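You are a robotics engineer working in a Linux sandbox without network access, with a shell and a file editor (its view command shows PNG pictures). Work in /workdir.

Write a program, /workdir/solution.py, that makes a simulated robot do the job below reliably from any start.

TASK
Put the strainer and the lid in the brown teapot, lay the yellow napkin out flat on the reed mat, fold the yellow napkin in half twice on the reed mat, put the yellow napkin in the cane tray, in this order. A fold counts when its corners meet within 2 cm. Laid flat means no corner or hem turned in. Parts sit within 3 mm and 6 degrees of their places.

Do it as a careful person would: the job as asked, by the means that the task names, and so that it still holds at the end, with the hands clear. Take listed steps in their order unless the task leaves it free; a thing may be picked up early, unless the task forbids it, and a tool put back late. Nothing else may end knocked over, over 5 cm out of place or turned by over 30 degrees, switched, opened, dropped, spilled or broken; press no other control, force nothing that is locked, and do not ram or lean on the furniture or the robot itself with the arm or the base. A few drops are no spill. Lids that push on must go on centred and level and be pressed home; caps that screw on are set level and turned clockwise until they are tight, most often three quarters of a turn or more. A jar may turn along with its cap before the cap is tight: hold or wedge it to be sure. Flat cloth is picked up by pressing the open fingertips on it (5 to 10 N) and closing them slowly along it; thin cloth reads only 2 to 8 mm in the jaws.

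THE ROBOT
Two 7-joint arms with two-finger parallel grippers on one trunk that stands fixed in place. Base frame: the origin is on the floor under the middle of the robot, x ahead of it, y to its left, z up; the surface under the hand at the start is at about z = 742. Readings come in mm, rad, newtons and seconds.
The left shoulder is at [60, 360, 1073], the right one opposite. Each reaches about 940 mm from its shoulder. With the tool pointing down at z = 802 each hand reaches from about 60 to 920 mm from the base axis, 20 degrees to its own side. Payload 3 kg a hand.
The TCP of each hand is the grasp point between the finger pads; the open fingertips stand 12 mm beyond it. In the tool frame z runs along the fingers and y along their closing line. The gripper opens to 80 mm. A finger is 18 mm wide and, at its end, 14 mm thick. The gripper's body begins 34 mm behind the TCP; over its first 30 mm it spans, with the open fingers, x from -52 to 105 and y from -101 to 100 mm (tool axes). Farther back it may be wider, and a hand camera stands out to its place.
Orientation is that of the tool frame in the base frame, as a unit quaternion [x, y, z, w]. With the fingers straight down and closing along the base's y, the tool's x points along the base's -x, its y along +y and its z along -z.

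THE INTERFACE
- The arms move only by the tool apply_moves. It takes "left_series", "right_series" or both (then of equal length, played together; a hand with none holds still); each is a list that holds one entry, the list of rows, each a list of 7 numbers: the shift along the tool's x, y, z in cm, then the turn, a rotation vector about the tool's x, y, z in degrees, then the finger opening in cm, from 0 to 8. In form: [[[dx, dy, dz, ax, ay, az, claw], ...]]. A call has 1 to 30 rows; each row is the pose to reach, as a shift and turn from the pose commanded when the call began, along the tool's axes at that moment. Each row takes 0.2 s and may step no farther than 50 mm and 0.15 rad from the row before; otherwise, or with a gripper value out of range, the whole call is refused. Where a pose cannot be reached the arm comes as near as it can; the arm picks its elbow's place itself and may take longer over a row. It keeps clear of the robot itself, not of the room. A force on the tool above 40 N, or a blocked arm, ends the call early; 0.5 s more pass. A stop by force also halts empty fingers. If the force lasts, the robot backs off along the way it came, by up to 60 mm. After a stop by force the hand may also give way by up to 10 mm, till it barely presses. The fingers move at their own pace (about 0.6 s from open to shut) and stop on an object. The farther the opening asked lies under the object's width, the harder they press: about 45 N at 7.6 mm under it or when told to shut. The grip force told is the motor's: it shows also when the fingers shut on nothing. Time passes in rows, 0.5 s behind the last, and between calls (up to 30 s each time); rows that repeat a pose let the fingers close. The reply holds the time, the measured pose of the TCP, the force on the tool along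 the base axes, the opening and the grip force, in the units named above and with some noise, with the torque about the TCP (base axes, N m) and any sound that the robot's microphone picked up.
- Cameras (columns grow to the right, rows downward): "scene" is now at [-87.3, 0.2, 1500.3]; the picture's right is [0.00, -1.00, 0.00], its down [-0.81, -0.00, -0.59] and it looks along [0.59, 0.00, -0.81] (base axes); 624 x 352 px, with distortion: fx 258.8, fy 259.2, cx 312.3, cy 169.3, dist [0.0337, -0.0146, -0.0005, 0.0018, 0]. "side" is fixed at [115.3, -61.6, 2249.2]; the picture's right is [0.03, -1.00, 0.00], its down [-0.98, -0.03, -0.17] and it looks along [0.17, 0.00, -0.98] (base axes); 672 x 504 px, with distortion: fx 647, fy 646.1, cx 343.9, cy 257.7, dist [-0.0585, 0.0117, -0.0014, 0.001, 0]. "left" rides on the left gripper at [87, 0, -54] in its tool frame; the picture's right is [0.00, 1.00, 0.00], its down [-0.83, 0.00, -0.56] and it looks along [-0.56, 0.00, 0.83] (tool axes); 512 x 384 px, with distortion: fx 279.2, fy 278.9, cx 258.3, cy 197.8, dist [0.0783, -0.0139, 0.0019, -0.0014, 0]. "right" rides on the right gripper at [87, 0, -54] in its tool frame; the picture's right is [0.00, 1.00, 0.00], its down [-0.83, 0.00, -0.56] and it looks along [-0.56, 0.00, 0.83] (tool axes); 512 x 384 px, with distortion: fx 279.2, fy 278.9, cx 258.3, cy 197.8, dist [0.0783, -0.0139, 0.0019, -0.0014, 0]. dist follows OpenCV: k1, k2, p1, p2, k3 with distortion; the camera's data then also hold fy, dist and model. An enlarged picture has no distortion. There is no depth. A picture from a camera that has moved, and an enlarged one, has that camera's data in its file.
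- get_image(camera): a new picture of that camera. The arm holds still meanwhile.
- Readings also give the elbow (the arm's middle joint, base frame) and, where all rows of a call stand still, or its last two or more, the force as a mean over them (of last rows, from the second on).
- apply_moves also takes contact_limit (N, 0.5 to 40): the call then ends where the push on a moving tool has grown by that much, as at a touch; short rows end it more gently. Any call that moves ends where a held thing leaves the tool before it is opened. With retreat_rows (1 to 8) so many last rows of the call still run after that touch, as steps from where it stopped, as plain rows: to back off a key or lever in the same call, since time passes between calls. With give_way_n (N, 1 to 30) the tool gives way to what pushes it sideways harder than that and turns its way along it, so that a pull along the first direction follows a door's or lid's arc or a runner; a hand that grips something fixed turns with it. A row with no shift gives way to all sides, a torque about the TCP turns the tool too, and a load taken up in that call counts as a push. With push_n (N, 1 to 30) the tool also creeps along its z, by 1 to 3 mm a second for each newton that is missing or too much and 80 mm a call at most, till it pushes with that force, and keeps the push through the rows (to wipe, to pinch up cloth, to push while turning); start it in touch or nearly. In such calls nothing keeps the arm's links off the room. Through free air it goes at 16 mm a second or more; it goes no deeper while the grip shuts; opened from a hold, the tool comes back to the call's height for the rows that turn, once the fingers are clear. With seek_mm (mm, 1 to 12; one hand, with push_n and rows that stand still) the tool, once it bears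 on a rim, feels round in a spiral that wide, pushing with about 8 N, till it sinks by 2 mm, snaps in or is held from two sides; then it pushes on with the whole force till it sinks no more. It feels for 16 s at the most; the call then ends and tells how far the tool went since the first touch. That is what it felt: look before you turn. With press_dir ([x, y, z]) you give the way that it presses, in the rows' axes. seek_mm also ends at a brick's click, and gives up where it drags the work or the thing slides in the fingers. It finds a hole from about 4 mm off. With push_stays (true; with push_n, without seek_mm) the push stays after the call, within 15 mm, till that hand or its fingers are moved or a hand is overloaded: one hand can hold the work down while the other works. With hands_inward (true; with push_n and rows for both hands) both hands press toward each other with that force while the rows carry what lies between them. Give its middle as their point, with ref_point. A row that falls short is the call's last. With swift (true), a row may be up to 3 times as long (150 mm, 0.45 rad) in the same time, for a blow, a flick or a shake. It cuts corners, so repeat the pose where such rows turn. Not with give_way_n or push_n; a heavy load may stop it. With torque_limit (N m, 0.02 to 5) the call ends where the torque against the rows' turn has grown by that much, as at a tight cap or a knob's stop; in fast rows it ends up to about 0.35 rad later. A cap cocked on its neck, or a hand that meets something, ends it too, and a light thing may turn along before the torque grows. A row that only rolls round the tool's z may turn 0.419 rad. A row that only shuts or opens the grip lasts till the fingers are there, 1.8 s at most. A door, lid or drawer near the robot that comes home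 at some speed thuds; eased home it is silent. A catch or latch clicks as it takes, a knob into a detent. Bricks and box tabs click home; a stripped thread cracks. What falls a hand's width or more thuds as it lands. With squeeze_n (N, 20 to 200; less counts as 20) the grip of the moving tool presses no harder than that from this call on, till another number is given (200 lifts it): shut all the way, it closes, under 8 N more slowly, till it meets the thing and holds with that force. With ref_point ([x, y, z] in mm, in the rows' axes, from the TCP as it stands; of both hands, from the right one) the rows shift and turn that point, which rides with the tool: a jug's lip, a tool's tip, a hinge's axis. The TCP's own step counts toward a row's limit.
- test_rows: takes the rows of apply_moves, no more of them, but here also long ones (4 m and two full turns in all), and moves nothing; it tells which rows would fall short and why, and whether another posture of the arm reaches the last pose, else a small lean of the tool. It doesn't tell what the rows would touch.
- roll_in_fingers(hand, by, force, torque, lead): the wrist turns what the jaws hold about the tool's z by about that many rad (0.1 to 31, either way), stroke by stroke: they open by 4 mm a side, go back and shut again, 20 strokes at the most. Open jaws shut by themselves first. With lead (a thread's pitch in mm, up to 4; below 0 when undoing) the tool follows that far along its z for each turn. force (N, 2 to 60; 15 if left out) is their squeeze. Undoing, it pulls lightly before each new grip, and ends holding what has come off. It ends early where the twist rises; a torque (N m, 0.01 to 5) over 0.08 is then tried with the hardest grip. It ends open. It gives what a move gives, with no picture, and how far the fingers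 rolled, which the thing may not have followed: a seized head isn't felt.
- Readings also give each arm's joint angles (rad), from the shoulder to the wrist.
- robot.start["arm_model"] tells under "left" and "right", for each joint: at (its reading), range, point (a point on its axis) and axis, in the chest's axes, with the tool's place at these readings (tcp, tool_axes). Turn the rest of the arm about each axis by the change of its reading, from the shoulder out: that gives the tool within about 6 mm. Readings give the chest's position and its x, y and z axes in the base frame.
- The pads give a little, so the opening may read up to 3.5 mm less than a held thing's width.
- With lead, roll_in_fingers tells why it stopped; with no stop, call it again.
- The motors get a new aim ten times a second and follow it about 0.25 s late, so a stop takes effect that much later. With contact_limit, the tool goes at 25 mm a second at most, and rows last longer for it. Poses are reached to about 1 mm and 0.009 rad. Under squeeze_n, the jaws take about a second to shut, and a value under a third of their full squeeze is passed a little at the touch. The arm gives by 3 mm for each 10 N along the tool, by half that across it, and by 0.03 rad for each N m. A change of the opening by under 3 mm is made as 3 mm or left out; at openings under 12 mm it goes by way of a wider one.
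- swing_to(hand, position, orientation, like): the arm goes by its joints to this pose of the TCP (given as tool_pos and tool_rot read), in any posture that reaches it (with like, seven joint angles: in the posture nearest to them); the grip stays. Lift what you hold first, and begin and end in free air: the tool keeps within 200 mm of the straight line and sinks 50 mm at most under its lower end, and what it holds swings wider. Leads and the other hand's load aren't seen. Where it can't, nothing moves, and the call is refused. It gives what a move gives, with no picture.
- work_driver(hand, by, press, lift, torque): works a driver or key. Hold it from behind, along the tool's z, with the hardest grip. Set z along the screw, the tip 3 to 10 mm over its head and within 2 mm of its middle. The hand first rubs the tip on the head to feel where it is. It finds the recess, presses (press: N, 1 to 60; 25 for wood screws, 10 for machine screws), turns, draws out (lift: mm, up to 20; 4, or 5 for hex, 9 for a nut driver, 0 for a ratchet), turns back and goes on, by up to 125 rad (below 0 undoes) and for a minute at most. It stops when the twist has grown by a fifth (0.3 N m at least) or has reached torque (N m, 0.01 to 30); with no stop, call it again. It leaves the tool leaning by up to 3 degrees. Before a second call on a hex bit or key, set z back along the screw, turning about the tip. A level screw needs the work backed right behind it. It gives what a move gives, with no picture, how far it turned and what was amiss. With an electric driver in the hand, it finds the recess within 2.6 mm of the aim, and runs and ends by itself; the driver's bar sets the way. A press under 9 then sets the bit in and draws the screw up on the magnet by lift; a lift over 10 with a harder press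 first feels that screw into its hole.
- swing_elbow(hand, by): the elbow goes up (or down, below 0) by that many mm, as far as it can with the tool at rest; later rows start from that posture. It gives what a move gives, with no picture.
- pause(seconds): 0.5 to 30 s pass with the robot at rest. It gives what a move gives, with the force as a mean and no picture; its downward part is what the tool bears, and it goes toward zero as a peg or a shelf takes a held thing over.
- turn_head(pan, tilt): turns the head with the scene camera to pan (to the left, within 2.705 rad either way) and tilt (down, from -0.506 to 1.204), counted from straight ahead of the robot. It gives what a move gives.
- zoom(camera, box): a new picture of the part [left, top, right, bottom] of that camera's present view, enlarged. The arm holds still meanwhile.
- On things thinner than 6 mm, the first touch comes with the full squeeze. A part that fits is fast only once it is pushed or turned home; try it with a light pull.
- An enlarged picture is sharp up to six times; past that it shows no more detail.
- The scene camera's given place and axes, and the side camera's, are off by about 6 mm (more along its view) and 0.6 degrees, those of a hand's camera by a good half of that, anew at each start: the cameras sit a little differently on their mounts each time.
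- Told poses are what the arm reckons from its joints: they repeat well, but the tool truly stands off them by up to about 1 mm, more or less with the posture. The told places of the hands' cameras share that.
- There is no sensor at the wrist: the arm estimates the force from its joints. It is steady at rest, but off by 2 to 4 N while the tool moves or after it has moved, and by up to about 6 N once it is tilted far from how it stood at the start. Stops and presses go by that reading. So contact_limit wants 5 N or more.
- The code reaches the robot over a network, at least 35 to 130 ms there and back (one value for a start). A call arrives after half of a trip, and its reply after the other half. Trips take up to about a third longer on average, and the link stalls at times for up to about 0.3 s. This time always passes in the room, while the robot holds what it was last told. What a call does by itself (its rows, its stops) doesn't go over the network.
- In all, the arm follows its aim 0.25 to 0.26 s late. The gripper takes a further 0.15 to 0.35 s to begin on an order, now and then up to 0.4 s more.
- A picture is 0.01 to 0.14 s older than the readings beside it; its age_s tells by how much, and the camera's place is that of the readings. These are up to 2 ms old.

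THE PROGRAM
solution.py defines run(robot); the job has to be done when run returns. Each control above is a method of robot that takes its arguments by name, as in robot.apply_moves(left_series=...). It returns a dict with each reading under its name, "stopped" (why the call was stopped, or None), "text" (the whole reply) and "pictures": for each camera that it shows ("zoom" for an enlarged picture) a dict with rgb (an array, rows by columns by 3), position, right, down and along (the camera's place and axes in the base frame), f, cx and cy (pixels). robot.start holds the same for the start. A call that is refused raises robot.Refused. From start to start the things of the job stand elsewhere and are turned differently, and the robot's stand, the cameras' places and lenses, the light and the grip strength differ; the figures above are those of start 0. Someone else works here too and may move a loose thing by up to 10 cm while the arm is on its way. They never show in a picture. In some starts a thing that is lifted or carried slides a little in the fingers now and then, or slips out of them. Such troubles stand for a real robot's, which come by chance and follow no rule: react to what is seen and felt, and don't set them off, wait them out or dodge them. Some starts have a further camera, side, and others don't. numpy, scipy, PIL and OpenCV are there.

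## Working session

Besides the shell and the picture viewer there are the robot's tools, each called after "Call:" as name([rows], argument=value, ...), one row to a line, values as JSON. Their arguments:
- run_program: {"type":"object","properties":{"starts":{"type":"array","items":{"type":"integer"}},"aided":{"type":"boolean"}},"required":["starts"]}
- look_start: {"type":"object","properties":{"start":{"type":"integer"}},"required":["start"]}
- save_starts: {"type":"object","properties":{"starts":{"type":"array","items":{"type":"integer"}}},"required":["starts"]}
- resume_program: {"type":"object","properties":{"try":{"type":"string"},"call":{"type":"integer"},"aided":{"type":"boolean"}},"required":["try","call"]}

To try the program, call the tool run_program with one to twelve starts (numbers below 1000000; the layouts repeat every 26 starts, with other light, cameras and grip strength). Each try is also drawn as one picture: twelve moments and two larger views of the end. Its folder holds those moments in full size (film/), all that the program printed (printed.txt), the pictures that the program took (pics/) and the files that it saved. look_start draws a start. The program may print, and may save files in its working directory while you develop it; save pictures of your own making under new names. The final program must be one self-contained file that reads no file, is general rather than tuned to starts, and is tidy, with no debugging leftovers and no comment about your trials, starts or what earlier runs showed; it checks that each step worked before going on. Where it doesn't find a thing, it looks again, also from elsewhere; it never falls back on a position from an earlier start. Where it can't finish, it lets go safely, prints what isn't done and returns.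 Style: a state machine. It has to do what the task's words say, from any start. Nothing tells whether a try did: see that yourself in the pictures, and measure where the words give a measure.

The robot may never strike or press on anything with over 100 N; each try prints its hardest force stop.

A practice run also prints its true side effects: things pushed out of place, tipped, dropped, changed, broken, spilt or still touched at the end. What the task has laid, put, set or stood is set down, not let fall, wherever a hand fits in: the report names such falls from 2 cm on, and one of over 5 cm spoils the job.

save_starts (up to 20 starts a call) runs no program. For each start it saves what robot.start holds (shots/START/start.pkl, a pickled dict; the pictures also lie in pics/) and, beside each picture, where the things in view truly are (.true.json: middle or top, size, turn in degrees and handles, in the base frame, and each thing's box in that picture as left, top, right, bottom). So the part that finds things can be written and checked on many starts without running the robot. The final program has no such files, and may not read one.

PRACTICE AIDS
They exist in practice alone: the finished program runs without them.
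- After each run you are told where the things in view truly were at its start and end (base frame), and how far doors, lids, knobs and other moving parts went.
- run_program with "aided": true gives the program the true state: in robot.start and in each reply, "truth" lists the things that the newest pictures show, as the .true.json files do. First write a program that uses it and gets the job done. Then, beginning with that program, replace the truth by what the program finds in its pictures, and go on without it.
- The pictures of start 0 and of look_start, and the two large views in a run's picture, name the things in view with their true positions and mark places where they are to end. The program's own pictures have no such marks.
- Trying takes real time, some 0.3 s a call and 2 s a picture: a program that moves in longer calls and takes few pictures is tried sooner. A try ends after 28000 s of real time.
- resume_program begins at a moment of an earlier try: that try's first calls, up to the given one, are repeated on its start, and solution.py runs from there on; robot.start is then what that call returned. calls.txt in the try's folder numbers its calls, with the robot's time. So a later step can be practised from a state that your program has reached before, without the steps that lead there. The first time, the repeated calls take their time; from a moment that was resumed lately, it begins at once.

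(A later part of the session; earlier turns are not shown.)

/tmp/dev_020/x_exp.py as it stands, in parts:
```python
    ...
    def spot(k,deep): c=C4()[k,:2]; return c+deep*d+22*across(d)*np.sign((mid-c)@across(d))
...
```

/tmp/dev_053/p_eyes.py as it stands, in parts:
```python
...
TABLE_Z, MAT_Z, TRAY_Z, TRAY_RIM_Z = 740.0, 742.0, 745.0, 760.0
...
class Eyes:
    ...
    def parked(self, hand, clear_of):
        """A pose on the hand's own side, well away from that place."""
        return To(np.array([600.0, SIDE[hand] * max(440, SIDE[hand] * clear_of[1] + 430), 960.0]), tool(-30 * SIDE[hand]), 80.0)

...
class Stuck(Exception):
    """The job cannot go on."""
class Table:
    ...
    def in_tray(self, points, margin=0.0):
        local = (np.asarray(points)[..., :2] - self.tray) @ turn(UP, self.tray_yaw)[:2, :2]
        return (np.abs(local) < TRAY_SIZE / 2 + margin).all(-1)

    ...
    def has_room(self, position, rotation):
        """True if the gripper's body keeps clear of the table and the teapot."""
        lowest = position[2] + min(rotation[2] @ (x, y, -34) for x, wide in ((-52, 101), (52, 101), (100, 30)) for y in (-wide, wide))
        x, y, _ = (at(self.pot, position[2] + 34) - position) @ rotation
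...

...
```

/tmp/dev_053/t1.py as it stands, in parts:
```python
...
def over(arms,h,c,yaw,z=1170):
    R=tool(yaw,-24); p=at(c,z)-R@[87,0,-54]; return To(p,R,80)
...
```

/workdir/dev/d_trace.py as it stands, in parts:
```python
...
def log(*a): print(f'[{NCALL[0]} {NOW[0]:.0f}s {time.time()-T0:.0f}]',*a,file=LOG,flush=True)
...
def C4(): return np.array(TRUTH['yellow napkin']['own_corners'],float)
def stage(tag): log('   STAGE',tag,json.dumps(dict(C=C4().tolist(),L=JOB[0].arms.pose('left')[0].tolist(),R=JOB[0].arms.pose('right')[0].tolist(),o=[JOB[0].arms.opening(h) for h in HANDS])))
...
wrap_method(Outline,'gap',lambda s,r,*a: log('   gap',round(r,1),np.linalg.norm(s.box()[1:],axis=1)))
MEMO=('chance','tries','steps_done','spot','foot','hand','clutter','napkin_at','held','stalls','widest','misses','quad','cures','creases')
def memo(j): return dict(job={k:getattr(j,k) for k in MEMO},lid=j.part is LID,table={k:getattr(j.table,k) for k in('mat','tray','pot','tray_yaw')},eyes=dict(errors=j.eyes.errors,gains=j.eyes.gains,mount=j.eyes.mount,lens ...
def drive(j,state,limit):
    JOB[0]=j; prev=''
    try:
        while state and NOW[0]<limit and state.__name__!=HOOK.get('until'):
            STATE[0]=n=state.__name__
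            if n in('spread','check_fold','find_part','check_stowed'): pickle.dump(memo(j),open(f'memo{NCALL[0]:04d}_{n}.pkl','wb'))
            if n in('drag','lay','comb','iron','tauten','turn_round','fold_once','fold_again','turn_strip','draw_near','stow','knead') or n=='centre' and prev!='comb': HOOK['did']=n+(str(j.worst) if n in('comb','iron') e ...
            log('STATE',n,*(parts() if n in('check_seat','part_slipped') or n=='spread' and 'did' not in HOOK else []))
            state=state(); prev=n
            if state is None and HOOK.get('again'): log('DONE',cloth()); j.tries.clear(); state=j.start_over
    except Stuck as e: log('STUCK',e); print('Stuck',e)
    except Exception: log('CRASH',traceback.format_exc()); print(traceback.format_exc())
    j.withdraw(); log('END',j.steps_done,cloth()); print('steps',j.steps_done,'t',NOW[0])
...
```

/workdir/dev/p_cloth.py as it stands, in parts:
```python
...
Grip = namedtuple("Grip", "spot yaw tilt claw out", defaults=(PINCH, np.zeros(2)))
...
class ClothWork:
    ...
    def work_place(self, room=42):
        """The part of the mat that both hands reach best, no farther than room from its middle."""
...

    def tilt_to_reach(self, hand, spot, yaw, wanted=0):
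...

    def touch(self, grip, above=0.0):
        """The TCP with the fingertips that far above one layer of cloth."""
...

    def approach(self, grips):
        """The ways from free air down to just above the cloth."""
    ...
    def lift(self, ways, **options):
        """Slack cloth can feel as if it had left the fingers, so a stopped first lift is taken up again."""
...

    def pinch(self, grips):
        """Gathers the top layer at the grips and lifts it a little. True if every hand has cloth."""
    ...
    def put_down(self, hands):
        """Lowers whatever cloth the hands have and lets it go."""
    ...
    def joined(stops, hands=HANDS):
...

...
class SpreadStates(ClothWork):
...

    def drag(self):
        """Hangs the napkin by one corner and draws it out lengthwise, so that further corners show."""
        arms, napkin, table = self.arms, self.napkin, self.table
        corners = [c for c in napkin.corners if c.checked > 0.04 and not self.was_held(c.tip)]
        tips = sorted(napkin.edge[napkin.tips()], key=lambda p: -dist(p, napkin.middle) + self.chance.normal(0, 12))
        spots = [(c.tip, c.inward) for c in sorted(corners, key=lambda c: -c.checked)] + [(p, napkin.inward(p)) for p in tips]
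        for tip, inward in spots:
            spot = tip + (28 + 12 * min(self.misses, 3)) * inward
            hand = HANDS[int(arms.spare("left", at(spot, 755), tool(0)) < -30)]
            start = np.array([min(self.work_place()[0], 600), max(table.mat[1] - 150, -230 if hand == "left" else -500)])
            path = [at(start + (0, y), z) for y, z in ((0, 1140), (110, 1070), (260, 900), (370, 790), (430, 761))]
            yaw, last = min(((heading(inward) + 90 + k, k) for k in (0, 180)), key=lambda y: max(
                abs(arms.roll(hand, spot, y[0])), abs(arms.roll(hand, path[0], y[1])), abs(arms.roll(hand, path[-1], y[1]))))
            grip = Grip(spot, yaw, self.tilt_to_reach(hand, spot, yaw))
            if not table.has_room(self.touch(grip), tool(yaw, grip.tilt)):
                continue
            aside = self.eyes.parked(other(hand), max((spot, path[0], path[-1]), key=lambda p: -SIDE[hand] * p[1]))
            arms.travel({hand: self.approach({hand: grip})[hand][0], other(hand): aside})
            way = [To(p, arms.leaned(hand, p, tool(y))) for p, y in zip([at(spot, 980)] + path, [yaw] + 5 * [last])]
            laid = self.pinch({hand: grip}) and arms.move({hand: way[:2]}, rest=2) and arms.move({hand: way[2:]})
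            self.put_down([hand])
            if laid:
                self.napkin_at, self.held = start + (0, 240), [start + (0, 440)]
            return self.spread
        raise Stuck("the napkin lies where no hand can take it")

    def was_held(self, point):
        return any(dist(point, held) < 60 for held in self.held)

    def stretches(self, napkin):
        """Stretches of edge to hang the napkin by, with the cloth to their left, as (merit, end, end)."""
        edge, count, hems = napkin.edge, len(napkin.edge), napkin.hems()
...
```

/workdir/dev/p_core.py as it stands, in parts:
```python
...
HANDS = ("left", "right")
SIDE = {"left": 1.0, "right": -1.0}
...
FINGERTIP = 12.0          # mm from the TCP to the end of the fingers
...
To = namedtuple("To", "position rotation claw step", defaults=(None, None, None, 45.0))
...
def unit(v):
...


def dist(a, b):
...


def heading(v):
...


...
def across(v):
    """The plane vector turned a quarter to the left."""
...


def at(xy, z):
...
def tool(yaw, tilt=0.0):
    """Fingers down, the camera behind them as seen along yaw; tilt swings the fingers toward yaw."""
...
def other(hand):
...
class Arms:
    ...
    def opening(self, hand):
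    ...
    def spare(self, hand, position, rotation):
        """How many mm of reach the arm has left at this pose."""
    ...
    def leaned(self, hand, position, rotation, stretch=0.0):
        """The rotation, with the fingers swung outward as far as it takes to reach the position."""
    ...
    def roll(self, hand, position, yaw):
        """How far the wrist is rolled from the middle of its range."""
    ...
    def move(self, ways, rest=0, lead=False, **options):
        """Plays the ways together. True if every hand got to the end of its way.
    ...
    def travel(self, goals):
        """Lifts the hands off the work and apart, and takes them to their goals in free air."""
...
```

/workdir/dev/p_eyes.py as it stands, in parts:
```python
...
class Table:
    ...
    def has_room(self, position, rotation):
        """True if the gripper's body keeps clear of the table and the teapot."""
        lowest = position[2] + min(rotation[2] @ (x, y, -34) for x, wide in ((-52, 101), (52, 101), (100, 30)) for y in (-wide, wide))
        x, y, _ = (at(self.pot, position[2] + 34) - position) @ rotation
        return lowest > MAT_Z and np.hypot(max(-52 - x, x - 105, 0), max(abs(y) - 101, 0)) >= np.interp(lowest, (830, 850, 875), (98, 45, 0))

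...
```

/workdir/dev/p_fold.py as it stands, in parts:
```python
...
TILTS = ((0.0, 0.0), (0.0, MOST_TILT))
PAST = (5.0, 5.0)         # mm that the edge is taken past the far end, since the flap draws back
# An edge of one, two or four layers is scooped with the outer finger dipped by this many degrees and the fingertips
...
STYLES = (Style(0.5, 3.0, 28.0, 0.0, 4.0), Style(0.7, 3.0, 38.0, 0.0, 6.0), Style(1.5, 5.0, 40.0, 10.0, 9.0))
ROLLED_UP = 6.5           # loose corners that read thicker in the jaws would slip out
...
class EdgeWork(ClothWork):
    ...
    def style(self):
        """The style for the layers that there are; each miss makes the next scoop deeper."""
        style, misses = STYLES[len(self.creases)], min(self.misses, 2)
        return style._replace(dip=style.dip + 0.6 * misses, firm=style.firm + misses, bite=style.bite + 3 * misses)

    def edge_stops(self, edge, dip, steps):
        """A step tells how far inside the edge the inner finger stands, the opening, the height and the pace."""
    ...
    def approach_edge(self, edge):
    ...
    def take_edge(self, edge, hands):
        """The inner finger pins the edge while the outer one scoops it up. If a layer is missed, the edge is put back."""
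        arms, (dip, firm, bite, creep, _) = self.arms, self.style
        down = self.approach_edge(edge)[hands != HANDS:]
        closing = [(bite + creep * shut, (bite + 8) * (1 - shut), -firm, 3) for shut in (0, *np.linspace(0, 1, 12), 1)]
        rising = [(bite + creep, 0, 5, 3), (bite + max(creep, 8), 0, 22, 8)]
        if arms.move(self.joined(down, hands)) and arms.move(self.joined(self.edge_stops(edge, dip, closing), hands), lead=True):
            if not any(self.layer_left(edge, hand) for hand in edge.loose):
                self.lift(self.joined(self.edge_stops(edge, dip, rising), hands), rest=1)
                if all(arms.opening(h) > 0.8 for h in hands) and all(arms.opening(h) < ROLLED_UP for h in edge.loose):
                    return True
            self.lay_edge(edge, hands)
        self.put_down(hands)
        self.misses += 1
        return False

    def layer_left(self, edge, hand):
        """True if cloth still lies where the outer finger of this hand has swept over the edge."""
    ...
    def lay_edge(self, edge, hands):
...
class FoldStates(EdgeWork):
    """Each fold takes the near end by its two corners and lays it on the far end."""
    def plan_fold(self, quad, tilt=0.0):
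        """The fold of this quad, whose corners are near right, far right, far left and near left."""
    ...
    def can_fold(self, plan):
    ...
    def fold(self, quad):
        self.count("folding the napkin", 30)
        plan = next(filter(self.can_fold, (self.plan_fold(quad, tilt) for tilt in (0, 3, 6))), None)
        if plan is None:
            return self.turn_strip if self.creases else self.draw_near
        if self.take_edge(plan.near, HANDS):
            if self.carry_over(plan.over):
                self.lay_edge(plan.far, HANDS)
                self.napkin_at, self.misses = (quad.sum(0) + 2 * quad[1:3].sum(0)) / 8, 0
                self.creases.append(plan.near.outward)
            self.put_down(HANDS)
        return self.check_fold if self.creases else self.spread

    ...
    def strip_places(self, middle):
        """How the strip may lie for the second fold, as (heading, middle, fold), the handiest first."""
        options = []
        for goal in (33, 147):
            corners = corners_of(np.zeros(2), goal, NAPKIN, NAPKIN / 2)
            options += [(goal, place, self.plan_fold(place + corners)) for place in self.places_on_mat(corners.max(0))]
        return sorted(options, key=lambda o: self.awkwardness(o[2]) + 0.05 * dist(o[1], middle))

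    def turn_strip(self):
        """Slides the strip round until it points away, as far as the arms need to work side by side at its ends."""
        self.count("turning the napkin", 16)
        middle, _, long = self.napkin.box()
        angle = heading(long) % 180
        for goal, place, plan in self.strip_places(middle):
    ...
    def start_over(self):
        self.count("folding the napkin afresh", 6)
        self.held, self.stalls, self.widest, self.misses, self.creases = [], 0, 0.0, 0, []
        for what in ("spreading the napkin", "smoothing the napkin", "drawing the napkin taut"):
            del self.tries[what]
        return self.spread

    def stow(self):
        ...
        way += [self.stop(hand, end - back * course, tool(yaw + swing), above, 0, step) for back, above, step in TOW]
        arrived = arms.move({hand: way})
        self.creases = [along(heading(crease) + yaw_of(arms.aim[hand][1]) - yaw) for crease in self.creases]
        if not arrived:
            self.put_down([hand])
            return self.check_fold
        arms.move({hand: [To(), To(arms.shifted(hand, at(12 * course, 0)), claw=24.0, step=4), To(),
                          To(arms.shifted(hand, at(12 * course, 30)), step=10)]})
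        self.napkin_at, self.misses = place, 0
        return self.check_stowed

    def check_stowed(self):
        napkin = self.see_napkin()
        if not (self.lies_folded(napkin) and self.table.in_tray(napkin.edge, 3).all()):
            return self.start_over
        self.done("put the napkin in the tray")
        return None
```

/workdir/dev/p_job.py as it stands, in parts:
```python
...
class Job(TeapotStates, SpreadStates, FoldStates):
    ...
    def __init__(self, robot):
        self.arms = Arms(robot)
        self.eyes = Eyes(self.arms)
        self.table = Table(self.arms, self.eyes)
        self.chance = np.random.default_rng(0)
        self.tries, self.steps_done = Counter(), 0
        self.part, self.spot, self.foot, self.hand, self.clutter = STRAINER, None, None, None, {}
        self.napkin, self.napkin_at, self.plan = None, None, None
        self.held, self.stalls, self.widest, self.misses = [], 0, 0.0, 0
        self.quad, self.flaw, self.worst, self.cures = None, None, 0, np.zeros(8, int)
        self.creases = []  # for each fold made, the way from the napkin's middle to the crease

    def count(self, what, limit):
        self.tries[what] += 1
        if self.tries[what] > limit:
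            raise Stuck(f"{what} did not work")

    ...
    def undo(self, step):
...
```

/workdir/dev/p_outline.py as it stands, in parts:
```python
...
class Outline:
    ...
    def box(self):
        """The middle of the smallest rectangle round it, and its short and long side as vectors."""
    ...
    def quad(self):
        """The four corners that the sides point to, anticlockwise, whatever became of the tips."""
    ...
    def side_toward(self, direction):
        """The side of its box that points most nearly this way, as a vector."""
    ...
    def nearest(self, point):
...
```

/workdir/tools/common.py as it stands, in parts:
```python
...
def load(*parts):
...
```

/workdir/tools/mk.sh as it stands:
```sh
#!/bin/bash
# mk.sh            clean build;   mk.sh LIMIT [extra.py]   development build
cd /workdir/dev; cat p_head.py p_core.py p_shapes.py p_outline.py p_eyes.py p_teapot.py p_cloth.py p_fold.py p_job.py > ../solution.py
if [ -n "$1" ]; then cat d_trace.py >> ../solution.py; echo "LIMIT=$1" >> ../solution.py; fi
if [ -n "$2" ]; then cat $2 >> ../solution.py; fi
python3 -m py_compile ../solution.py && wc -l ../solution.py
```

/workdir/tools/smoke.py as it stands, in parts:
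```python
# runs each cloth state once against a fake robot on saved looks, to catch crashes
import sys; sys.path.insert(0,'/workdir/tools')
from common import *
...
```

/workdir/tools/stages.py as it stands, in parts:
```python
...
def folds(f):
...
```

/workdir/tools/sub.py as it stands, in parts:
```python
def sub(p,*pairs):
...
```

```bash
cd /workdir; cat > tools/f3.py <<'EOF'
import sys,glob,re,json,numpy as np
def i(v): return '('+','.join(f'{x:3.0f}' for x in v)+')'
for want in('fold_once','fold_again'):
 for run in sys.argv[1].split(','):
  for f in sorted(glob.glob(f'/workdir/runs/{run}*/log.txt')):
    st={}; kind=None
    for l in open(f):
        if 'STATE fold_' in l: kind=l.split()[-1]; st={}
        if ' QUAD ' in l: Q=np.array(json.loads(l.split('QUAD')[1]))
        if ' STAGE ' in l and kind==want:
            m=re.search(r'STAGE (\S+) (.*)',l); S={k:np.array(v) for k,v in json.loads(m[2]).items()}
            st[m[1]]=S
            if m[1]!='done' or 'open' not in st or 'grip' not in st: continue
            d=Q[1:3].mean(0)-Q[[0,3]].mean(0); L=np.linalg.norm(d); d/=L; s=np.array([-d[1],d[0]]); C0=st['start']['C']; o=np.argsort(C0[:,:2]@d); dst=sorted(o[2:],key=lambda k:C0[k,:2]@s)
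            print(want[5:],f.split('runs/')[1][:3]+'_'+f.split('start')[1].split('/')[0],*[k+i((st[k]['C'][dst]-C0[dst])[:,:2]@d)+i((st[k]['C'][dst]-C0[dst])[:,:2]@s) for k in st if k not in('start','down')])
EOF
python3 tools/f3.py 067,080
```

```text
once 067_153 grip( -3, -5)(  2,  1) arc0( -3, -5)(  2,  1) arc1( -3, -5)(  2,  1) arc2( -3, -5)(  2,  1) arc3( -3, -5)(  2,  1) arc4( -3, -5)(  2,  1) arc5( -3, -5)(  2,  1) arc6(  2,  0)(  3,  1) arc7(  3,  1)(  3,  1) open(  7,  1)(  4,  1) done(  5, -2)(  5,  1)
once 067_154 grip( -5, -4)( -0, -0) arc0( -5, -4)( -0, -0) arc1( -5, -3)( -0, -0) arc2( -6, -3)( -0, -1) arc3( -6, -3)( -0, -1) arc4( -6, -3)( -0, -1) arc5( -5, -2)( -0, -1) arc6( -5,  1)( -0, -1) arc7( -5,  5)( -0, -1) open( -6,  2)( -0, -2) done( -6,  2)(  2, -1)
once 067_155 grip( -1, -3)(  2,  1) arc0( -1, -3)(  2,  1) arc1( -1, -3)(  2,  1) arc2( -1, -3)(  2,  1) arc3( -1, -3)(  2,  1) arc4( -1, -3)(  2,  1) arc5( -1, -2)(  2,  1) arc6( -0,  1)(  3,  0) arc7( -0, -1)(  3,  2) open( -2, -2)(  2,  2) done( -4, -4)(  4, -0)
once 067_156 grip( -6, -2)( -5, -4) arc0( -6, -2)( -5, -4) arc1( -6, -2)( -5, -4) arc2( -6, -2)( -5, -4) arc3( -6, -2)( -5, -4) arc4( -5, -2)( -5, -4) arc5( -2, -2)( -4, -4) arc6(  4, -1)( -4, -4) arc7(  5, -1)( -1, -4) open(  6, -1)( -2, -4) done(  1, -3)( -3, -4)
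once 067_157 grip( -3, -2)(  1, -0) arc0( -3, -2)(  1, -0) arc1( -3, -2)(  1, -0) arc2( -3, -2)(  1, -0) arc3( -3, -2)(  1, -0) arc4( -3, -2)(  1, -0) arc5( -3, -2)(  1, -0) arc6( -0,  0)(  2, -1) arc7(  2,  1)(  0, -1) open(  3,  3)(  2, -1) done( -0,  1)(  1, -2)
once 067_159 grip( -3, -5)( -0,  1) arc0( -3, -5)( -0,  1) arc1( -4, -5)( -0,  1) arc2( -4, -5)( -0,  1) arc3( -4, -5)( -0,  1) arc4( -4, -5)( -0,  1) arc5( -4, -4)( -0,  1) arc6( -3,  0)(  1,  0) arc7( -3,  1)( -0,  1) open( -7,  2)( -0,  0) done(-10,  0)( -0,  0)
once 067_160 grip( -2, -0)(  0, -1) arc0( -2, -0)(  0, -1) arc1( -2, -0)(  0, -1) arc2( -2, -0)(  0, -1) arc3( -2, -0)(  0, -1) arc4( -2, -0)(  0, -1) arc5( -1, -0)(  0, -1) arc6(  0,  2)(  0, -1) arc7(  0,  2)(  0, -1) open(  3,  6)(  1, -2) done(  0,  3)(  2, -2)
once 067_161 grip( -5, -5)(  1, -1) arc0( -5, -5)(  1, -1) arc1( -6, -2)(  2, -1) arc2( -6, -2)(  2, -1) arc3( -6, -2)(  2, -1) arc4( -6, -2)(  2, -1) arc5( -6, -1)(  2, -1) arc6( -6,  5)(  1, -2) arc7( -6,  6)(  1, -2) open( -6,  7)( -0, -3) done( -8,  5)(  2, -2)
once 067_162 grip( -4, -3)(  0,  1) arc0( -4, -3)(  0,  1) arc1( -4, -3)(  0,  0) arc2( -4, -3)(  0,  0) arc3( -4, -3)(  0,  0) arc4( -4, -3)(  0,  0) arc5( -4, -2)(  0,  0) arc6(  0,  4)(  0, -0) arc7(  2,  4)( -0, -0) open(  0,  6)(  0, -0) done( -2,  5)(  0, -1)
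once 067_163 grip( -3, -4)( -0, -1) arc0( -3, -4)( -0, -1) arc1( -3, -4)( -0, -1) arc2( -3, -4)( -0, -1) arc3( -3, -4)( -0, -1) arc4( -3, -4)( -0, -1) arc5( -3, -3)( -0, -1) arc6( -0,  2)(  1, -2) arc7( -0,  5)(  1, -2) open( -0,  6)(  2, -1) done( -2,  5)(  3, -1)
once 067_164 grip( -1, -3)(  1, -1) arc0( -1, -3)(  1, -1) arc1( -1, -2)(  1, -1) arc2( -1, -2)(  1, -1) arc3( -1, -2)(  1, -1) arc4( -1, -2)(  1, -1) arc5( -1, -2)(  1, -1) arc6(  3,  2)(  3, -2) arc7(  3,  2)(  3, -2) open(  2,  2)(  2, -1) done(  0, -0)(  3, -1)
once 080_165 grip( -4, -4)(  1,  1) arc7( -2, -2)(  2, -1) open(  1,  0)(  2, -1) done( -1, -3)(  3, -2)
once 080_165 grip(  0, -2)(  0, -0) arc7(  3, -1)(  0, -0) open(  7,  2)(  1, -2) done(  5, -2)(  1, -1)
once 080_166 grip( -4, -4)(  0,  0) arc7(  2,  3)(  2, -1) open(  5,  4)(  2, -0) done(  3,  1)(  2,  1)
once 080_166 grip(  0, -2)(  0,  1) arc7(  8,  0)(  3,  1) open( 12,  3)(  4,  1) done(  9,  2)(  3,  2)
once 080_167 grip( -3, -5)(  2,  2) arc7( -1,  0)(  2,  5) open(  2,  2)( -1,  3) done( -0,  2)( -3,  4)
once 080_168 grip( -2, -4)( -0,  1) arc7(  3, -4)( -1, -1) open(  3, -3)( -1, -2) done(  1, -4)( -1, -1)
once 080_168 grip(  2, -3)(  1,  1) arc7( 11, -0)(  3,  1) open( 15,  0)(  5,  0) done( 12, -1)(  6,  2)
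once 080_169 grip( -4, -4)(  1,  1) arc7(  1, -6)(  1,  2) open(  3, -3)(  3, -1) done(  0, -6)(  2, -2)
once 080_170 grip( -2, -3)( -1,  0) arc7(  2, -3)( -0, -1) open( -0,  1)( -3, -2) done( -2, -2)( -2, -3)
once 080_171 grip( -4, -3)(  0,  0) arc7( -3,  2)(  1, -0) open( -2,  4)(  1, -1) done( -4,  2)(  2, -1)
once 080_172 grip( -4, -2)( -0, -1) arc7( -0,  2)(  1, -2) open(  4,  5)(  2, -3) done(  2,  3)(  2, -3)
once 080_173 grip( -3, -1)(  1, -1) arc7( -3,  9)(  2, -4) open( -0, 10)(  4, -5) done( -2,  7)(  3, -5)
once 080_174 grip( -4, -3)(  0, -1) arc7(  8,  1)(  2, -2) open( 18,  2)( -0, -2) done( 15, -1)( -1, -1)
once 080_175 grip( -3, -1)( -1, -2) arc7( -1,  1)( -1, -3) open(  2,  7)( -1, -5) done( -1,  4)(  0, -5)
once 080_176 grip( -5, -3)( -2,  0) arc7( -6,  2)( -6, -0) open(  9,  9)( -6, -1) done(  6,  8)( -6, -2)
again 067_153 grip( -4, -5)(  4,  6) arc0( -4, -5)(  4,  6) arc1( -4, -5)(  4,  6) arc2( -5, -5)(  5,  5) arc3( -4, -5)(  4,  5) arc4( -4, -5)(  4,  5) arc5( -4, -5)(  5,  6) arc6( -2, -4)(  5,  5) arc7( -8, -9)(  3,  3) open( -8, -9)(  3,  3) done( -9,-10)(  0,  1)
again 067_154 grip( -3, -3)(  2,  3) arc0( -3, -3)(  2,  3) arc1( -3, -3)(  2,  3) arc2( -3, -3)(  2,  3) arc3( -3, -3)(  2,  3) arc4( -3, -3)(  2,  3) arc5( -3, -3)(  2,  2) arc6( -1, -2)( -1, -3) arc7( -1, -2)( -2, -5) open( -1, -2)( -0, -3) done( -2, -2)( -1, -6)
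again 067_155 grip( -6, -6)(  0, -1) arc0( -6, -6)(  0, -1) arc1( -6, -6)(  0, -1) arc2( -6, -6)(  0, -1) arc3( -6, -6)(  0, -1) arc4( -6, -5)(  0, -0) arc5(  1, -2)(  3, -1) arc6(  6,  3)(  3, -1) arc7(  4, -0)(  3, -2) open(  5, -1)(  2, -3) done(  4, -3)( -0, -4)
again 067_156 grip( -2, -2)( -2, -2) arc0( -2, -2)( -2, -2) arc1( -2, -2)( -2, -2) arc2( -2, -2)( -2, -2) arc3( -2, -2)( -2, -2) arc4( -2, -2)( -2, -2) arc5(  0,  1)( -2, -2) arc6(  9,  8)( -5, -2) arc7(  6,  4)( -3,  1) open(  7,  6)( -4,  0) done(  5,  4)( -4, -1)
again 067_157 grip(  0, -1)( -2, -3) arc0(  1,  0)( -3, -2) arc1(  2,  1)( -3, -3) arc2(  3,  2)( -4, -3) arc3(  3,  2)( -4, -3) arc4(  3,  2)( -4, -3) arc5(  3,  3)( -3, -3) arc6(  9,  7)( -0,  1) arc7(  7,  5)(  1,  2) open( 11,  9)(  1,  3) done(  9,  7)(  2,  4)
again 067_159 grip( -2, -1)(  2,  2) arc0( -2, -1)(  2,  2) arc1( -1, -1)(  2,  2) arc2(  2, -1)(  2,  2) arc3(  2, -1)(  2,  2) arc4(  2, -1)(  2,  2) arc5(  2, -1)(  2,  2) arc6(  4,  1)(  1,  1) arc7(  5,  1)(  2,  1) open(  5,  1)(  2,  1) done(  4, -0)(  1,  1)
again 067_160 grip( -3, -2)(  1,  3) arc0( -3, -2)(  1,  3) arc1( -3, -2)(  1,  3) arc2( -3, -1)(  1,  3) arc3( -2, -1)(  1,  3) arc4( -2, -1)(  1,  3) arc5( -2,  1)(  1,  3) arc6(  2,  6)( -1,  3) arc7( -1,  1)(  7, 10) open( -1,  2)(  1,  3) done( -1,  1)( -0,  3)
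again 067_161 grip( -4, -3)( -5, -4) arc0( -4, -3)( -5, -4) arc1( -4, -3)( -5, -4) arc2( -2, -2)( -5, -5) arc3( -2, -2)( -5, -5) arc4( -2, -2)( -5, -5) arc5( -2, -2)( -5, -5) arc6(  1,  2)( -7, -6) arc7(  0,  2)( -6, -6) open(  1,  2)( -7, -6) done( -1, -0)( -8, -7)
again 067_162 grip( -3, -3)(  3,  3) arc0( -3, -3)(  3,  3) arc1( -3, -3)(  3,  3) arc2( -3, -3)(  3,  3) arc3( -3, -3)(  3,  3) arc4( -3, -3)(  3,  3) arc5( -3, -3)(  3,  3) arc6(  4,  2)(  4,  5) arc7( -3, -4)(  5,  4) open(  1, -2)(  5,  5) done( -0, -3)(  5,  4)
again 067_163 grip( -2, -1)(  5,  6) arc0( -2, -1)(  5,  6) arc1( -2, -1)(  5,  6) arc2( -0,  0)(  5,  6) arc3( -0,  0)(  5,  6) arc4( -0,  1)(  5,  5) arc5(  0,  1)(  4,  5) arc6(  2,  3)(  6,  4) arc7(  2,  2)(  6,  3) open(  4,  4)(  6,  4) done(  2,  2)(  5,  3)
again 067_164 grip( -2, -2)(  2,  4) arc0( -2, -2)(  2,  4) arc1( -2, -2)(  2,  4) arc2( -2, -2)(  2,  4) arc3( -2, -2)(  2,  4) arc4( -2, -2)(  2,  4) arc5(  1,  1)(  3,  4) arc6(  3,  3)(  4,  1) arc7( -0, -1)(  7,  4) open(  1,  1)(  4,  0) done(  0,  1)(  6,  1)
again 080_165 grip( -0, -0)(  4,  5) arc7(  3,  6)(  3,  5) open(  2,  7)(  2,  2) done(  1,  6)(  4,  3)
again 080_165 grip( -6, -4)(  2,  3) arc7( -3, -2)(  3,  4) open(  0, -1)(  2,  3) done( -1, -3)(  3,  4)
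again 080_166 grip( -5, -4)(  6,  5) arc7(  5,  1)(  7,  7) open(  9,  3)( 11,  6) done(  7,  1)( 11,  7)
again 080_166 grip( -3, -3)(  1,  1) arc7(  6,  8)(  4, -1) open( 13, 18)(  6, -2) done( 10, 17)(  5, -4)
again 080_167 grip( -2, -2)(  3,  2) arc7(  8,  6)(  4,  3) open(  9,  9)(  5,  2) done(  8,  8)(  7,  2)
again 080_168 grip( -7, -8)( -2, -3) arc7(  2, -3)( -5, -2) open( -2, -8)( -3, -1) done( -4,-10)( -4, -4)
again 080_169 grip( -3, -3)(  2,  2) arc7(  4,  3)(  3,  3) open( -0,  1)(  1,  0) done( -1,  1)(  2,  1)
again 080_170 grip( -4, -3)(  4,  3) arc7( -3, -1)( -2,  3) open( -2, -2)( -3,  2) done( -6, -6)( -2,  3)
again 080_171 grip(  2,  3)(  0, -1) arc7( 10, 10)(  1, -3) open(  9,  7)(  3, -2) done(  8,  7)(  2, -4)
again 080_172 grip( -4, -4)(  4,  5) arc7( 14, 16)(  9, 12) open( 12, 19)(  7,  9) done(  9, 17)(  6,  8)
again 080_173 grip( -2, -2)(  3,  3) arc7(  3,  1)(  3, -1) open(  2,  1)(  5,  1) done(  0, -2)(  7,  1)
again 080_175 grip( -4, -5)(  3,  5) arc7(  5,  2)(  5,  6) open(  5,  5)(  5,  0) done(  3,  4)(  6,  2)
again 080_176 grip( -5, -5)(  6,  6) arc7( -2, -1)(  5,  6) open( -5, -4)(  3,  3) done( -7, -7)(  2,  2)
```

```bash
cd /workdir; cp -r dev dev_bak_0940; cat tools/sub.py; cat > /tmp/ed.py <<'EOF'
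import sys; sys.path.insert(0,'/workdir/tools')
from sub import *
F='/workdir/dev/p_fold.py'; C='/workdir/dev/p_cloth.py'; J='/workdir/dev/p_job.py'; E='/workdir/dev/p_eyes.py'; K='/workdir/dev/p_core.py'; T='/workdir/dev/d_trace.py'
def rep(f,a,b):
    s=open(f).read(); assert s.count(a)==1,(f,a,s.count(a)); open(f,'w').write(s.replace(a,b))
rep(F,'PAST = (5.0, 5.0)  ','PAST = (5.0, 12.0) ')
rep(F,'''        """The style for the layers that there are; each miss makes the next scoop deeper."""
        style, misses = STYLES[len(self.creases)], min(self.misses, 2)
        return style._replace(dip=style.dip + 0.6 * misses, firm=style.firm + misses, bite=style.bite + 3 * misses)
''','''        """The style for the layers that there are, deeper after a miss and lighter after an overload."""
        style, deeper = STYLES[len(self.creases)], np.clip(self.deeper, -1, 2)
        return style._replace(dip=style.dip + 0.4 * deeper, firm=style.firm + 0.7 * deeper, bite=style.bite + 3 * max(deeper, 0))
''')
rep(F,'''        down = self.approach_edge(edge)[hands != HANDS:]
        closing = [(bite + creep * shut, (bite + 8) * (1 - shut), -firm, 3) for shut in (0, *np.linspace(0, 1, 12), 1)]
        rising = [(bite + creep, 0, 5, 3), (bite + max(creep, 8), 0, 22, 8)]
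        if arms.move(self.joined(down, hands)) and arms.move(self.joined(self.edge_stops(edge, dip, closing), hands), lead=True):
            if not any(self.layer_left(edge, hand) for hand in edge.loose):
                self.lift(self.joined(self.edge_stops(edge, dip, rising), hands), rest=1)
                if all(arms.opening(h) > 0.8 for h in hands) and all(arms.opening(h) < ROLLED_UP for h in edge.loose):
                    return True
            self.lay_edge(edge, hands)
        self.put_down(hands)
        self.misses += 1
        return False
''','''        closing = self.edge_stops(edge, dip, [(bite + creep * shut, (bite + 8) * (1 - shut), -firm, 3)
                                              for shut in (0, *np.linspace(0, 1, 12), 1)])
        rising = self.edge_stops(edge, dip, [(bite + creep, 0, 5, 3), (bite + max(creep, 8), 0, 22, 8)])
        if not arms.move(self.joined(self.approach_edge(edge)[hands != HANDS:], hands)):
            return False
        if not arms.move(self.joined(closing, hands), lead=True):
            if "force" in (arms.reading["stopped"] or ""):
                self.deeper -= 1
                arms.move({hand: [To(claw=bite + 8), To()] for hand in hands})
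                return False
            arms.move(self.joined(closing[-2:], hands))
        missed = any(self.layer_left(edge, hand) for hand in edge.loose)
        if not missed:
            self.lift(self.joined(rising, hands), rest=1)
            missed = any(arms.opening(hand) < 0.8 for hand in hands)
        if missed or any(arms.opening(hand) > ROLLED_UP for hand in edge.loose):
            self.lay_edge(edge, hands)
            self.put_down(hands)
            self.deeper += missed
            return False
        return True
''')
rep(F,'self.napkin_at, self.misses = (quad.sum(0) + 2 * quad[1:3].sum(0)) / 8, 0','self.napkin_at, self.deeper = (quad.sum(0) + 2 * quad[1:3].sum(0)) / 8, min(self.deeper, 0)')
rep(F,'self.napkin_at, self.misses = place, 0','self.napkin_at = place')
rep(F,'''        self.count("folding the napkin afresh", 6)
        self.held, self.stalls, self.widest, self.misses, self.creases = [], 0, 0.0, 0, []
        for what in ("spreading the napkin", "smoothing the napkin", "drawing the napkin taut"):
            del self.tries[what]
        return self.spread
''','''        """Hangs the napkin by its top layer near the open corner, which undoes the folds."""
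        self.count("folding the napkin afresh", 6)
        self.undo("lay the napkin out flat")
        sides = [self.napkin.side_toward(way) for way in (*self.creases, across(self.creases[0]))[:2]]
        inward = unit(unit(sides[0]) + unit(sides[1]))
        self.held, self.stalls, self.widest, self.misses, self.deeper, self.creases = [], 0, 0.0, 0, 0, []
        for what in ("spreading the napkin", "smoothing the napkin", "drawing the napkin taut"):
            del self.tries[what]
        self.drag_by(self.napkin.nearest(self.napkin.box()[0] - sum(sides) / 2) + 55 * inward, inward)
        return self.spread
''')
s=open(C).read(); a=s.index('    def drag(self):'); b=s.index('    def was_held')
s=s[:a]+'''    def drag(self):
        """Hangs the napkin by one corner, so that further corners show."""
        napkin, depth = self.napkin, 28 + 12 * min(self.misses, 3)
        corners = [c for c in napkin.corners if c.checked > 0.04 and not self.was_held(c.tip)]
        tips = sorted(napkin.edge[napkin.tips()], key=lambda p: -dist(p, napkin.middle) + self.chance.normal(0, 12))
        spots = [(c.tip, c.inward) for c in sorted(corners, key=lambda c: -c.checked)] + [(p, napkin.inward(p)) for p in tips]
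        if not any(self.drag_by(tip + depth * inward, inward) for tip, inward in spots):
            raise Stuck("the napkin lies where no hand can take it")
        return self.spread

    def drag_by(self, spot, inward):
        """Lifts the napkin by this spot and draws it out across the mat. False if the hand has no room there."""
        arms, table = self.arms, self.table
        hand = HANDS[int(spot[1] < -310 or arms.spare("left", at(spot, 755), tool(0)) < -30)]
        start = np.array([min(self.work_place()[0], 600), max(table.mat[1] - 150, -230 if hand == "left" else -500)])
        path = [at(start + (0, y), z) for y, z in ((0, 1140), (110, 1070), (260, 900), (370, 790), (430, 761))]
        yaw, last = min(((heading(inward) + 90 + k, k) for k in (0, 180)), key=lambda y: max(
            abs(arms.roll(hand, spot, y[0])), abs(arms.roll(hand, path[0], y[1])), abs(arms.roll(hand, path[-1], y[1]))))
        grip = Grip(spot, yaw, self.tilt_to_reach(hand, spot, yaw))
        if not table.has_room(self.touch(grip), tool(yaw, grip.tilt)):
            return False
        aside = self.eyes.parked(other(hand), max((spot, path[0], path[-1]), key=lambda p: -SIDE[hand] * p[1]))
        arms.travel({hand: self.approach({hand: grip})[hand][0], other(hand): aside})
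        way = [To(p, arms.leaned(hand, p, tool(y))) for p, y in zip([at(spot, 980)] + path, [yaw] + 5 * [last])]
        laid = self.pinch({hand: grip}) and arms.move({hand: way[:2]}, rest=2) and arms.move({hand: way[2:]})
        self.put_down([hand])
        if laid:
            self.napkin_at, self.held = start + (0, 240), [start + (0, 440)]
        return True

'''+s[b:]
open(C,'w').write(s)
rep(E,'''        """True if the gripper's body keeps clear of the table and the teapot."""
''','''        """True if the fingers keep clear of the tray's rim, and the gripper's body of the table and the teapot."""
        if position[2] < TRAY_RIM_Z + FINGERTIP and self.in_tray(position, 22) and not self.in_tray(position, -38):
            return False
''')
rep(J,'''        self.creases = []  # for''','''        self.deeper = 0
        self.creases = []  # for''')
rep(J,'''        if self.tries[what] > limit:''','''        if self.tries[what] > limit or self.arms.reading["t"] > self.PATIENCE:''')
rep(J,'''"put the napkin in the tray")

''','''"put the napkin in the tray")
    PATIENCE = 2000.0  # seconds

''')
rep(T,"'misses','quad'","'misses','deeper','quad'")
rep(T,"'draw_near','stow','knead')","'draw_near','stow','start_over')")
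EOF
python3 /tmp/ed.py; grep -n "misses" dev/p_*.py; cat dev/x_again.py dev/x_until.py
```

```text
def sub(p,*pairs):
    p=f'/workdir/dev/{p}.py'; s=open(p).read()
    for a,b in pairs:
        assert s.count(a)==1,(p,a,s.count(a)); s=s.replace(a,b)
    open(p,'w').write(s)
def between(p,a,b,new):
    f=f'/workdir/dev/{p}.py'; s=open(f).read(); i=s.index(a); j=s.index(b,i) if b else len(s); open(f,'w').write(s[:i]+new+s[j:])
dev/p_cloth.py:82:        z = {h: bearing - 1.1 - 1.5 * min(self.misses, 2) for h, bearing in self.press(grips).items()}
dev/p_cloth.py:86:        self.misses = 0 if all(arms.opening(h) > 0.8 for h in grips) else self.misses + 1
dev/p_cloth.py:87:        return not self.misses
dev/p_cloth.py:167:        napkin, depth = self.napkin, 28 + 12 * min(self.misses, 3)
dev/p_fold.py:204:        self.held, self.stalls, self.widest, self.misses, self.deeper, self.creases = [], 0, 0.0, 0, 0, []
dev/p_job.py:20:        self.held, self.stalls, self.widest, self.misses = [], 0, 0.0, 0
dev/p_shapes.py:71:def edge_misses(view, pixels, shape, index, middle):
dev/p_shapes.py:82:        fit = least_squares(lambda m: np.r_[edge_misses(view, pixels, shape, index, m), (m[2] - guess[2]) / give],
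dev/p_shapes.py:107:    def misses(x):
dev/p_shapes.py:108:        return np.concatenate([edge_misses(view, pixels, turned(shape, x[2]), index, at(x, middle[2])) / 1.5
dev/p_shapes.py:114:        x = least_squares(lambda v: np.r_[np.arctan(misses(v)), v[3:] / likely], x).x
dev/p_shapes.py:115:    return x[:2], mounts(x), float(np.mean(np.abs(misses(x)) < 0.7))
HOOK['again']=True
HOOK['until']='spread'
```

```bash
cd /workdir; cat > dev/x_arc.py <<'EOF'
HOOK['again']=True
UPW=((0.3,0.45),(0.65,0.8),(1.0,1.0))
ARCS=dict(A=ARC,B=UPW+((1.4,.88),(1.72,.6),(1.92,.26)),C=UPW+((1.42,.91),(1.75,.66),(1.95,.3)),
 D=((.3,.5),(.65,.9),(1.05,1.15),(1.45,.95),(1.75,.6),(1.92,.26)),F=((.3,.5),(.65,.9),(1.1,1.15),(1.45,.8),(1.7,.48),(1.88,.2)))
def _labfold(s,quad):
    global ARC
    log('   QUAD',json.dumps(np.round(quad,1).tolist())); stage('start')
    s.count("folding the napkin", 30)
    ARC=ARCS['D']; tilt=next((t for t in (0,3,6) if s.can_fold(s.plan_fold(quad,t))),None)
    if tilt is None: return s.turn_strip if s.creases else s.draw_near
    plan=s.plan_fold(quad,tilt); d=-plan.near.outward
    if s.take_edge(plan.near,HANDS):
        stage('grip'); C0=C4(); far=sorted(np.argsort(C0[:,:2]@d)[2:],key=lambda k:C0[k,:2]@across(d))
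        names=list(np.random.default_rng(START+len(s.creases)).permutation(list(ARCS)))[:5 if s.creases else 3]
        if s.tries['trial%d'%len(s.creases)]: names=[]
        s.tries['trial%d'%len(s.creases)]+=1
        for k,name in enumerate(names+['B']):
            B=C4(); q=quad+(B-C0)[far,:2].mean(0); ARC=ARCS[name]; plan=s.plan_fold(q,tilt)
            ok=s.arms.move(s.joined(plan.over),rest=1); E=C4()
            log('   TRIAL',len(s.creases),k,name,ok,json.dumps([((E-B)[far,:2]@d).round(1).tolist(),((E-B)[far,:2]@across(d)).round(1).tolist(),((B-C0)[far,:2]@d).round(1).tolist()]),[s.arms.opening(h) for h in HANDS])
            if not ok or k==len(names): break
            ARC=((0.06,0.2),)+UPW+ARCS['A'][3:]
            if not s.arms.move(s.joined(s.plan_fold(q,tilt).over[-2::-1])): ok=False; break
        if ok:
            stage('arc7'); s.lay_edge(plan.far,HANDS)
            s.napkin_at,s.deeper=(q.sum(0)+2*q[1:3].sum(0))/8,min(s.deeper,0); s.creases.append(plan.near.outward)
        s.put_down(HANDS)
    ARC=ARCS['B']
    r=s.check_fold if s.creases else s.spread
    stage('done'); log('   fold',r.__name__,s.napkin_at,s.creases); return r
FoldStates.fold=_labfold
EOF
tools/mk.sh 640 x_arc.py; cat tools/smoke.py; ls runs/080_start171/*.pkl | tail -12
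```

```text
1811 ../solution.py
# runs each cloth state once against a fake robot on saved looks, to catch crashes
import sys; sys.path.insert(0,'/workdir/tools')
from common import *
import os,time,traceback
from fake import Fake
ns={}; os.makedirs('/tmp/fk_start0',exist_ok=True); os.chdir('/tmp/fk_start0'); open('log.txt','w')
exec(compile(open('/workdir/solution.py').read(),'solution.py','exec'),ns); Plan,Outline=ns['Plan'],ns['Outline']
for f in sum((sorted(glob.glob(f'/workdir/runs/{a}*napkin.pkl')) for a in sys.argv[2:]),[]):
    d=ld(ns,f); st=int(re.findall(r'start(\d+)',f)[0])%26; j=ns['Job'](ns['Spy'](Fake(st,[f]))); ns['JOB'][0]=j; t=j.table
    t.mat,t.tray,t.pot,t.tray_yaw=d['mat'],d['tray'],d['pot'],d['tray_yaw']; t.find_tray=lambda:None
    j.napkin=o=t.napkin_in(d['v'],d['c'],280); j.see_napkin=lambda:o; j.napkin_at=o.middle; j.quad=o.lengthwise(); out=[]; ns['TRUTH'].update(d['truth']); Cn=np.array(d['truth']['yellow napkin']['own_corners'])[:,:2]; m,s_,l_=o.box(); U=ns['unit']
    cr=[] if o.area>6e4 else [U(x)*np.sign(x@(m-np.median(Cn,0))) for x in ([s_] if o.area>3.3e4 else sorted([s_,l_],key=lambda x:abs(U(x)[0])))]
    for n in sys.argv[1].split(','):
        j.creases=list(cr)
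        try: r=getattr(j,n)(); out.append(f'{n}>{r and r.__name__}')
        except ns['Stuck'] as e: out.append(f'{n}:{e}')
    print(f[14:],d['truth']['yellow napkin']['lies_open'],*out)
runs/080_start171/v0134_spread_napkin.pkl
runs/080_start171/v0138_fold_once_left.pkl
runs/080_start171/v0139_fold_once_right.pkl
runs/080_start171/v0145_check_fold_napkin.pkl
runs/080_start171/v0146_check_fold_close.pkl
runs/080_start171/v0152_check_fold_napkin.pkl
runs/080_start171/v0153_check_fold_close.pkl
runs/080_start171/v0157_fold_again_left.pkl
runs/080_start171/v0163_check_fold_napkin.pkl
runs/080_start171/v0164_check_fold_close.pkl
runs/080_start171/v0176_check_stowed_napkin.pkl
runs/080_start171/v0177_check_stowed_close.pkl
```

```bash
cd /workdir; cat tools/fake.py | head -40; python3 tools/smoke.py fold_once '080_start171/v0134'; python3 tools/smoke.py fold_again,start_over '080_start171/v0152'; python3 tools/smoke.py stow,start_over,drag,check_stowed '080_start171/v0163' '080_start171/v0176' '080_start172/v0286' '080_start169/v01[5-9]*stowed'; cat /tmp/fk_start0/log.txt | grep -v STAGE | tail -22 | cut -c1-200
```

```text
# a kinematic stand-in for the robot: catches coding slips before a real run
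import sys,pickle,glob,json,os,numpy as np
from scipy.spatial.transform import Rotation
class Refused(Exception): pass
class Fake:
    Refused=Refused
    def __init__(s,start,looks):
        s.start=pickle.load(open(f'/workdir/shots/{start}/start.pkl','rb')); T={}
        for f in glob.glob(f'/workdir/shots/{start}/pics/*.true.json'):
            d=json.load(open(f))
            for t in (d if isinstance(d,list) else d.get('things',d)): T[t['name']]=t
        s.start['truth']=list(T.values()); s.r={k:v for k,v in s.start.items() if k!='pictures'}; s.looks=looks; s.k=0
    def out(s,**k): return {**s.r,'stopped':None,'text':'',**k}
    def apply_moves(s,left_series=None,right_series=None,**o):
        for h,ser in (('left',left_series),('right',right_series)):
            if not ser: continue
            rows=np.array(ser[0]); assert len(rows)<=30; prev=np.zeros(7)
            for r in rows:
                assert np.linalg.norm(r[:3]-prev[:3])<=5.0*(3 if o.get('swift') else 1),('step',r,prev); assert 0<=r[6]<=8
                assert (Rotation.from_rotvec(prev[3:6],degrees=True).inv()*Rotation.from_rotvec(r[3:6],degrees=True)).magnitude()<=0.15*(3 if o.get('swift') else 1),('turn',r,prev); prev=r
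            R=Rotation.from_quat(s.r[h+'_tool_rot']); s.r[h+'_tool_pos']=(np.array(s.r[h+'_tool_pos'])+R.apply(r[:3]*10)).tolist()
            s.r[h+'_tool_rot']=(R*Rotation.from_rotvec(r[3:6],degrees=True)).as_quat().tolist(); s.r[h+'_opening']=max(r[6]*10,2.0)
        s.r['t']=s.r['t']+0.2*len(rows)+0.6
        return s.out()
    def test_rows(s,**k): return {'text':'ok'}
    def swing_to(s,**k): return s.out()
    def pause(s,seconds): return s.out()
    def get_image(s,camera): return s.out(pictures=s.start['pictures'])
    def zoom(s,camera,box):
        if camera!='scene': s.k+=1
        v=pickle.load(open(s.looks[s.k%len(s.looks)],'rb'))['view']
        return s.out(pictures={'zoom':dict(rgb=v['rgb'],position=v['position'],right=v['axes'][0],down=v['axes'][1],along=v['axes'][2],f=v['focal'][0],cx=v['centre'][0],cy=v['centre'][1])})
if __name__=='__main__':
    st=int(sys.argv[1]); looks=sorted(glob.glob(sys.argv[2])); os.makedirs(f'/tmp/fake_start{st}',exist_ok=True); os.chdir(f'/tmp/fake_start{st}'); open('log.txt','w')
    ns={}; exec(compile(open('/workdir/solution.py').read(),'solution.py','exec'),ns); ns['run'](Fake(st,looks))
080_start171/v0134_spread_napkin.pkl 0.98 fold_once>check_fold
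080_start171/v0152_check_fold_napkin.pkl 0.5 fold_again>check_fold start_over>spread
080_start171/v0163_check_fold_napkin.pkl 0.26 stow>check_stowed start_over>spread drag>spread check_stowed>start_over
080_start171/v0176_check_stowed_napkin.pkl 0.25 stow>check_stowed start_over>spread drag>spread check_stowed>None
080_start172/v0286_check_stowed_napkin.pkl 0.25 stow>check_stowed start_over>spread drag>spread check_stowed>start_over
080_start169/v0156_check_stowed_napkin.pkl 0.26 stow>check_stowed start_over>spread drag>spread check_stowed>start_over
[10 32s 0]    press [(-2.0, 0.0)]
[13 35s 0]    lift True [(2.0, 0.0)] 
[13 35s 0]    pinch True [(array([724.9,  67.7]), -81, 0, 0)] [2.0]
[20 51s 0]    press [(-2.0, 0.0)]
[23 54s 0]    lift True [(2.0, 0.0)] 
[23 54s 0]    pinch True [(array([754.3,  73.1]), -79, 0, 0)] [2.0]
[27 64s 0]    gap 11.8 [154.  154.8]
[31 13s 0]    lift True [(2.0, 0.0)] 
[37 31s 0]    press [(-2.0, 0.0)]
[40 34s 0]    lift True [(2.0, 0.0)] 
[40 34s 0]    pinch True [(array([ 491.6, -355.9]), 125, 0, 0)] [2.0]
[44 45s 0]    gap 19.5 [149.7 153.5]
[48 14s 0]    lift True [(2.0, 0.0)] 
[54 30s 1]    press [(-2.0, 0.0)]
[57 33s 1]    lift True [(2.0, 0.0)] 
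[57 33s 1]    pinch True [(array([ 335.6, -365.4]), 48, 0, 0)] [2.0]
[61 42s 1]    gap 23.0 [149.3 156.5]
[65 14s 1]    lift True [(2.0, 0.1)] 
[71 30s 1]    press [(-2.0, 0.0)]
[74 33s 1]    lift True [(2.0, 0.1)] 
[74 33s 1]    pinch True [(array([ 543.4, -561.3]), 48, 0, 0)] [2.0]
[78 42s 1]    gap 21.7 [150.9 154. ]
```

```bash
cd /workdir; cat > /tmp/ed.py <<'EOF'
import sys; sys.path.insert(0,'/workdir/tools')
from sub import *
sub('p_fold',('''        inward = unit(unit(sides[0]) + unit(sides[1]))
''','''        corner = self.napkin.nearest(self.napkin.box()[0] - sum(sides) / 2)
'''),('''self.drag_by(self.napkin.nearest(self.napkin.box()[0] - sum(sides) / 2) + 55 * inward, inward)''','''self.drag_by(corner + 62 * unit(sides[0]) + 38 * unit(sides[1]), sides[1])'''))
sub('p_cloth',('''        yaw, last = min(((heading(inward) + 90 + k, k) for k in (0, 180)), key=lambda y: max(
            abs(arms.roll(hand, spot, y[0])), abs(arms.roll(hand, path[0], y[1])), abs(arms.roll(hand, path[-1], y[1]))))
        grip = Grip(spot, yaw, self.tilt_to_reach(hand, spot, yaw))
        if not table.has_room(self.touch(grip), tool(yaw, grip.tilt)):
            return False
''','''        options = []
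        for last in (0, 180):
            yaw = heading(inward) + 90 + last
            grip = Grip(spot, yaw, self.tilt_to_reach(hand, spot, yaw))
            roll = max(abs(arms.roll(hand, p, y)) for p, y in ((spot, yaw), (path[0], last), (path[-1], last)))
            if roll < 165 and table.has_room(self.touch(grip), tool(yaw, grip.tilt)):
                options.append((roll, last, grip))
        if not options:
            return False
        _, last, grip = min(options)
'''),("[yaw] + 5 * [last]","[grip.yaw] + 5 * [last]"))
EOF
python3 /tmp/ed.py; python3 - <<'EOF'
import pickle
s=pickle.load(open('/workdir/shots/0/start.pkl','rb')); print(s['arm_model']['right']['range'], s['arm_model']['left']['range'])
import numpy as np
w=lambda d:(d+180)%360-180
for hand,sy in(('left',1),('right',-1)):
  for x in(465,600):
    for y0 in ((-230,-70) if sy>0 else (-420,-320,-170)):
        print(hand,x,y0,[[round(w(last-np.degrees(np.arctan2(y-360*sy,x-60))+45*sy)) for y in(y0,y0+430)] for last in(0,180)])
EOF
```

```text
[[-2.86234, 2.86234], [-1.72788, 1.72788], [-2.86234, 2.86234], [0.10472, 3.03687], [-2.86234, 2.86234], [-0.57596, 3.12414], [-3.64774, 2.07694]] [[-2.86234, 2.86234], [-1.72788, 1.72788], [-2.86234, 2.86234], [0.10472, 3.03687], [-2.86234, 2.86234], [-0.57596, 3.12414], [-3.64774, 2.07694]]
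left 465 -230 [[101, 67], [-79, -113]]
left 465 -70 [[92, 45], [-88, -135]]
left 600 -230 [[93, 62], [-87, -118]]
left 600 -70 [[84, 45], [-96, -135]]
right 465 -420 [[-37, -87], [143, 93]]
right 465 -320 [[-51, -94], [129, 86]]
right 465 -170 [[-70, -102], [110, 78]]
right 600 -420 [[-39, -79], [141, 101]]
right 600 -320 [[-49, -86], [131, 94]]
right 600 -170 [[-64, -94], [116, 86]]
```

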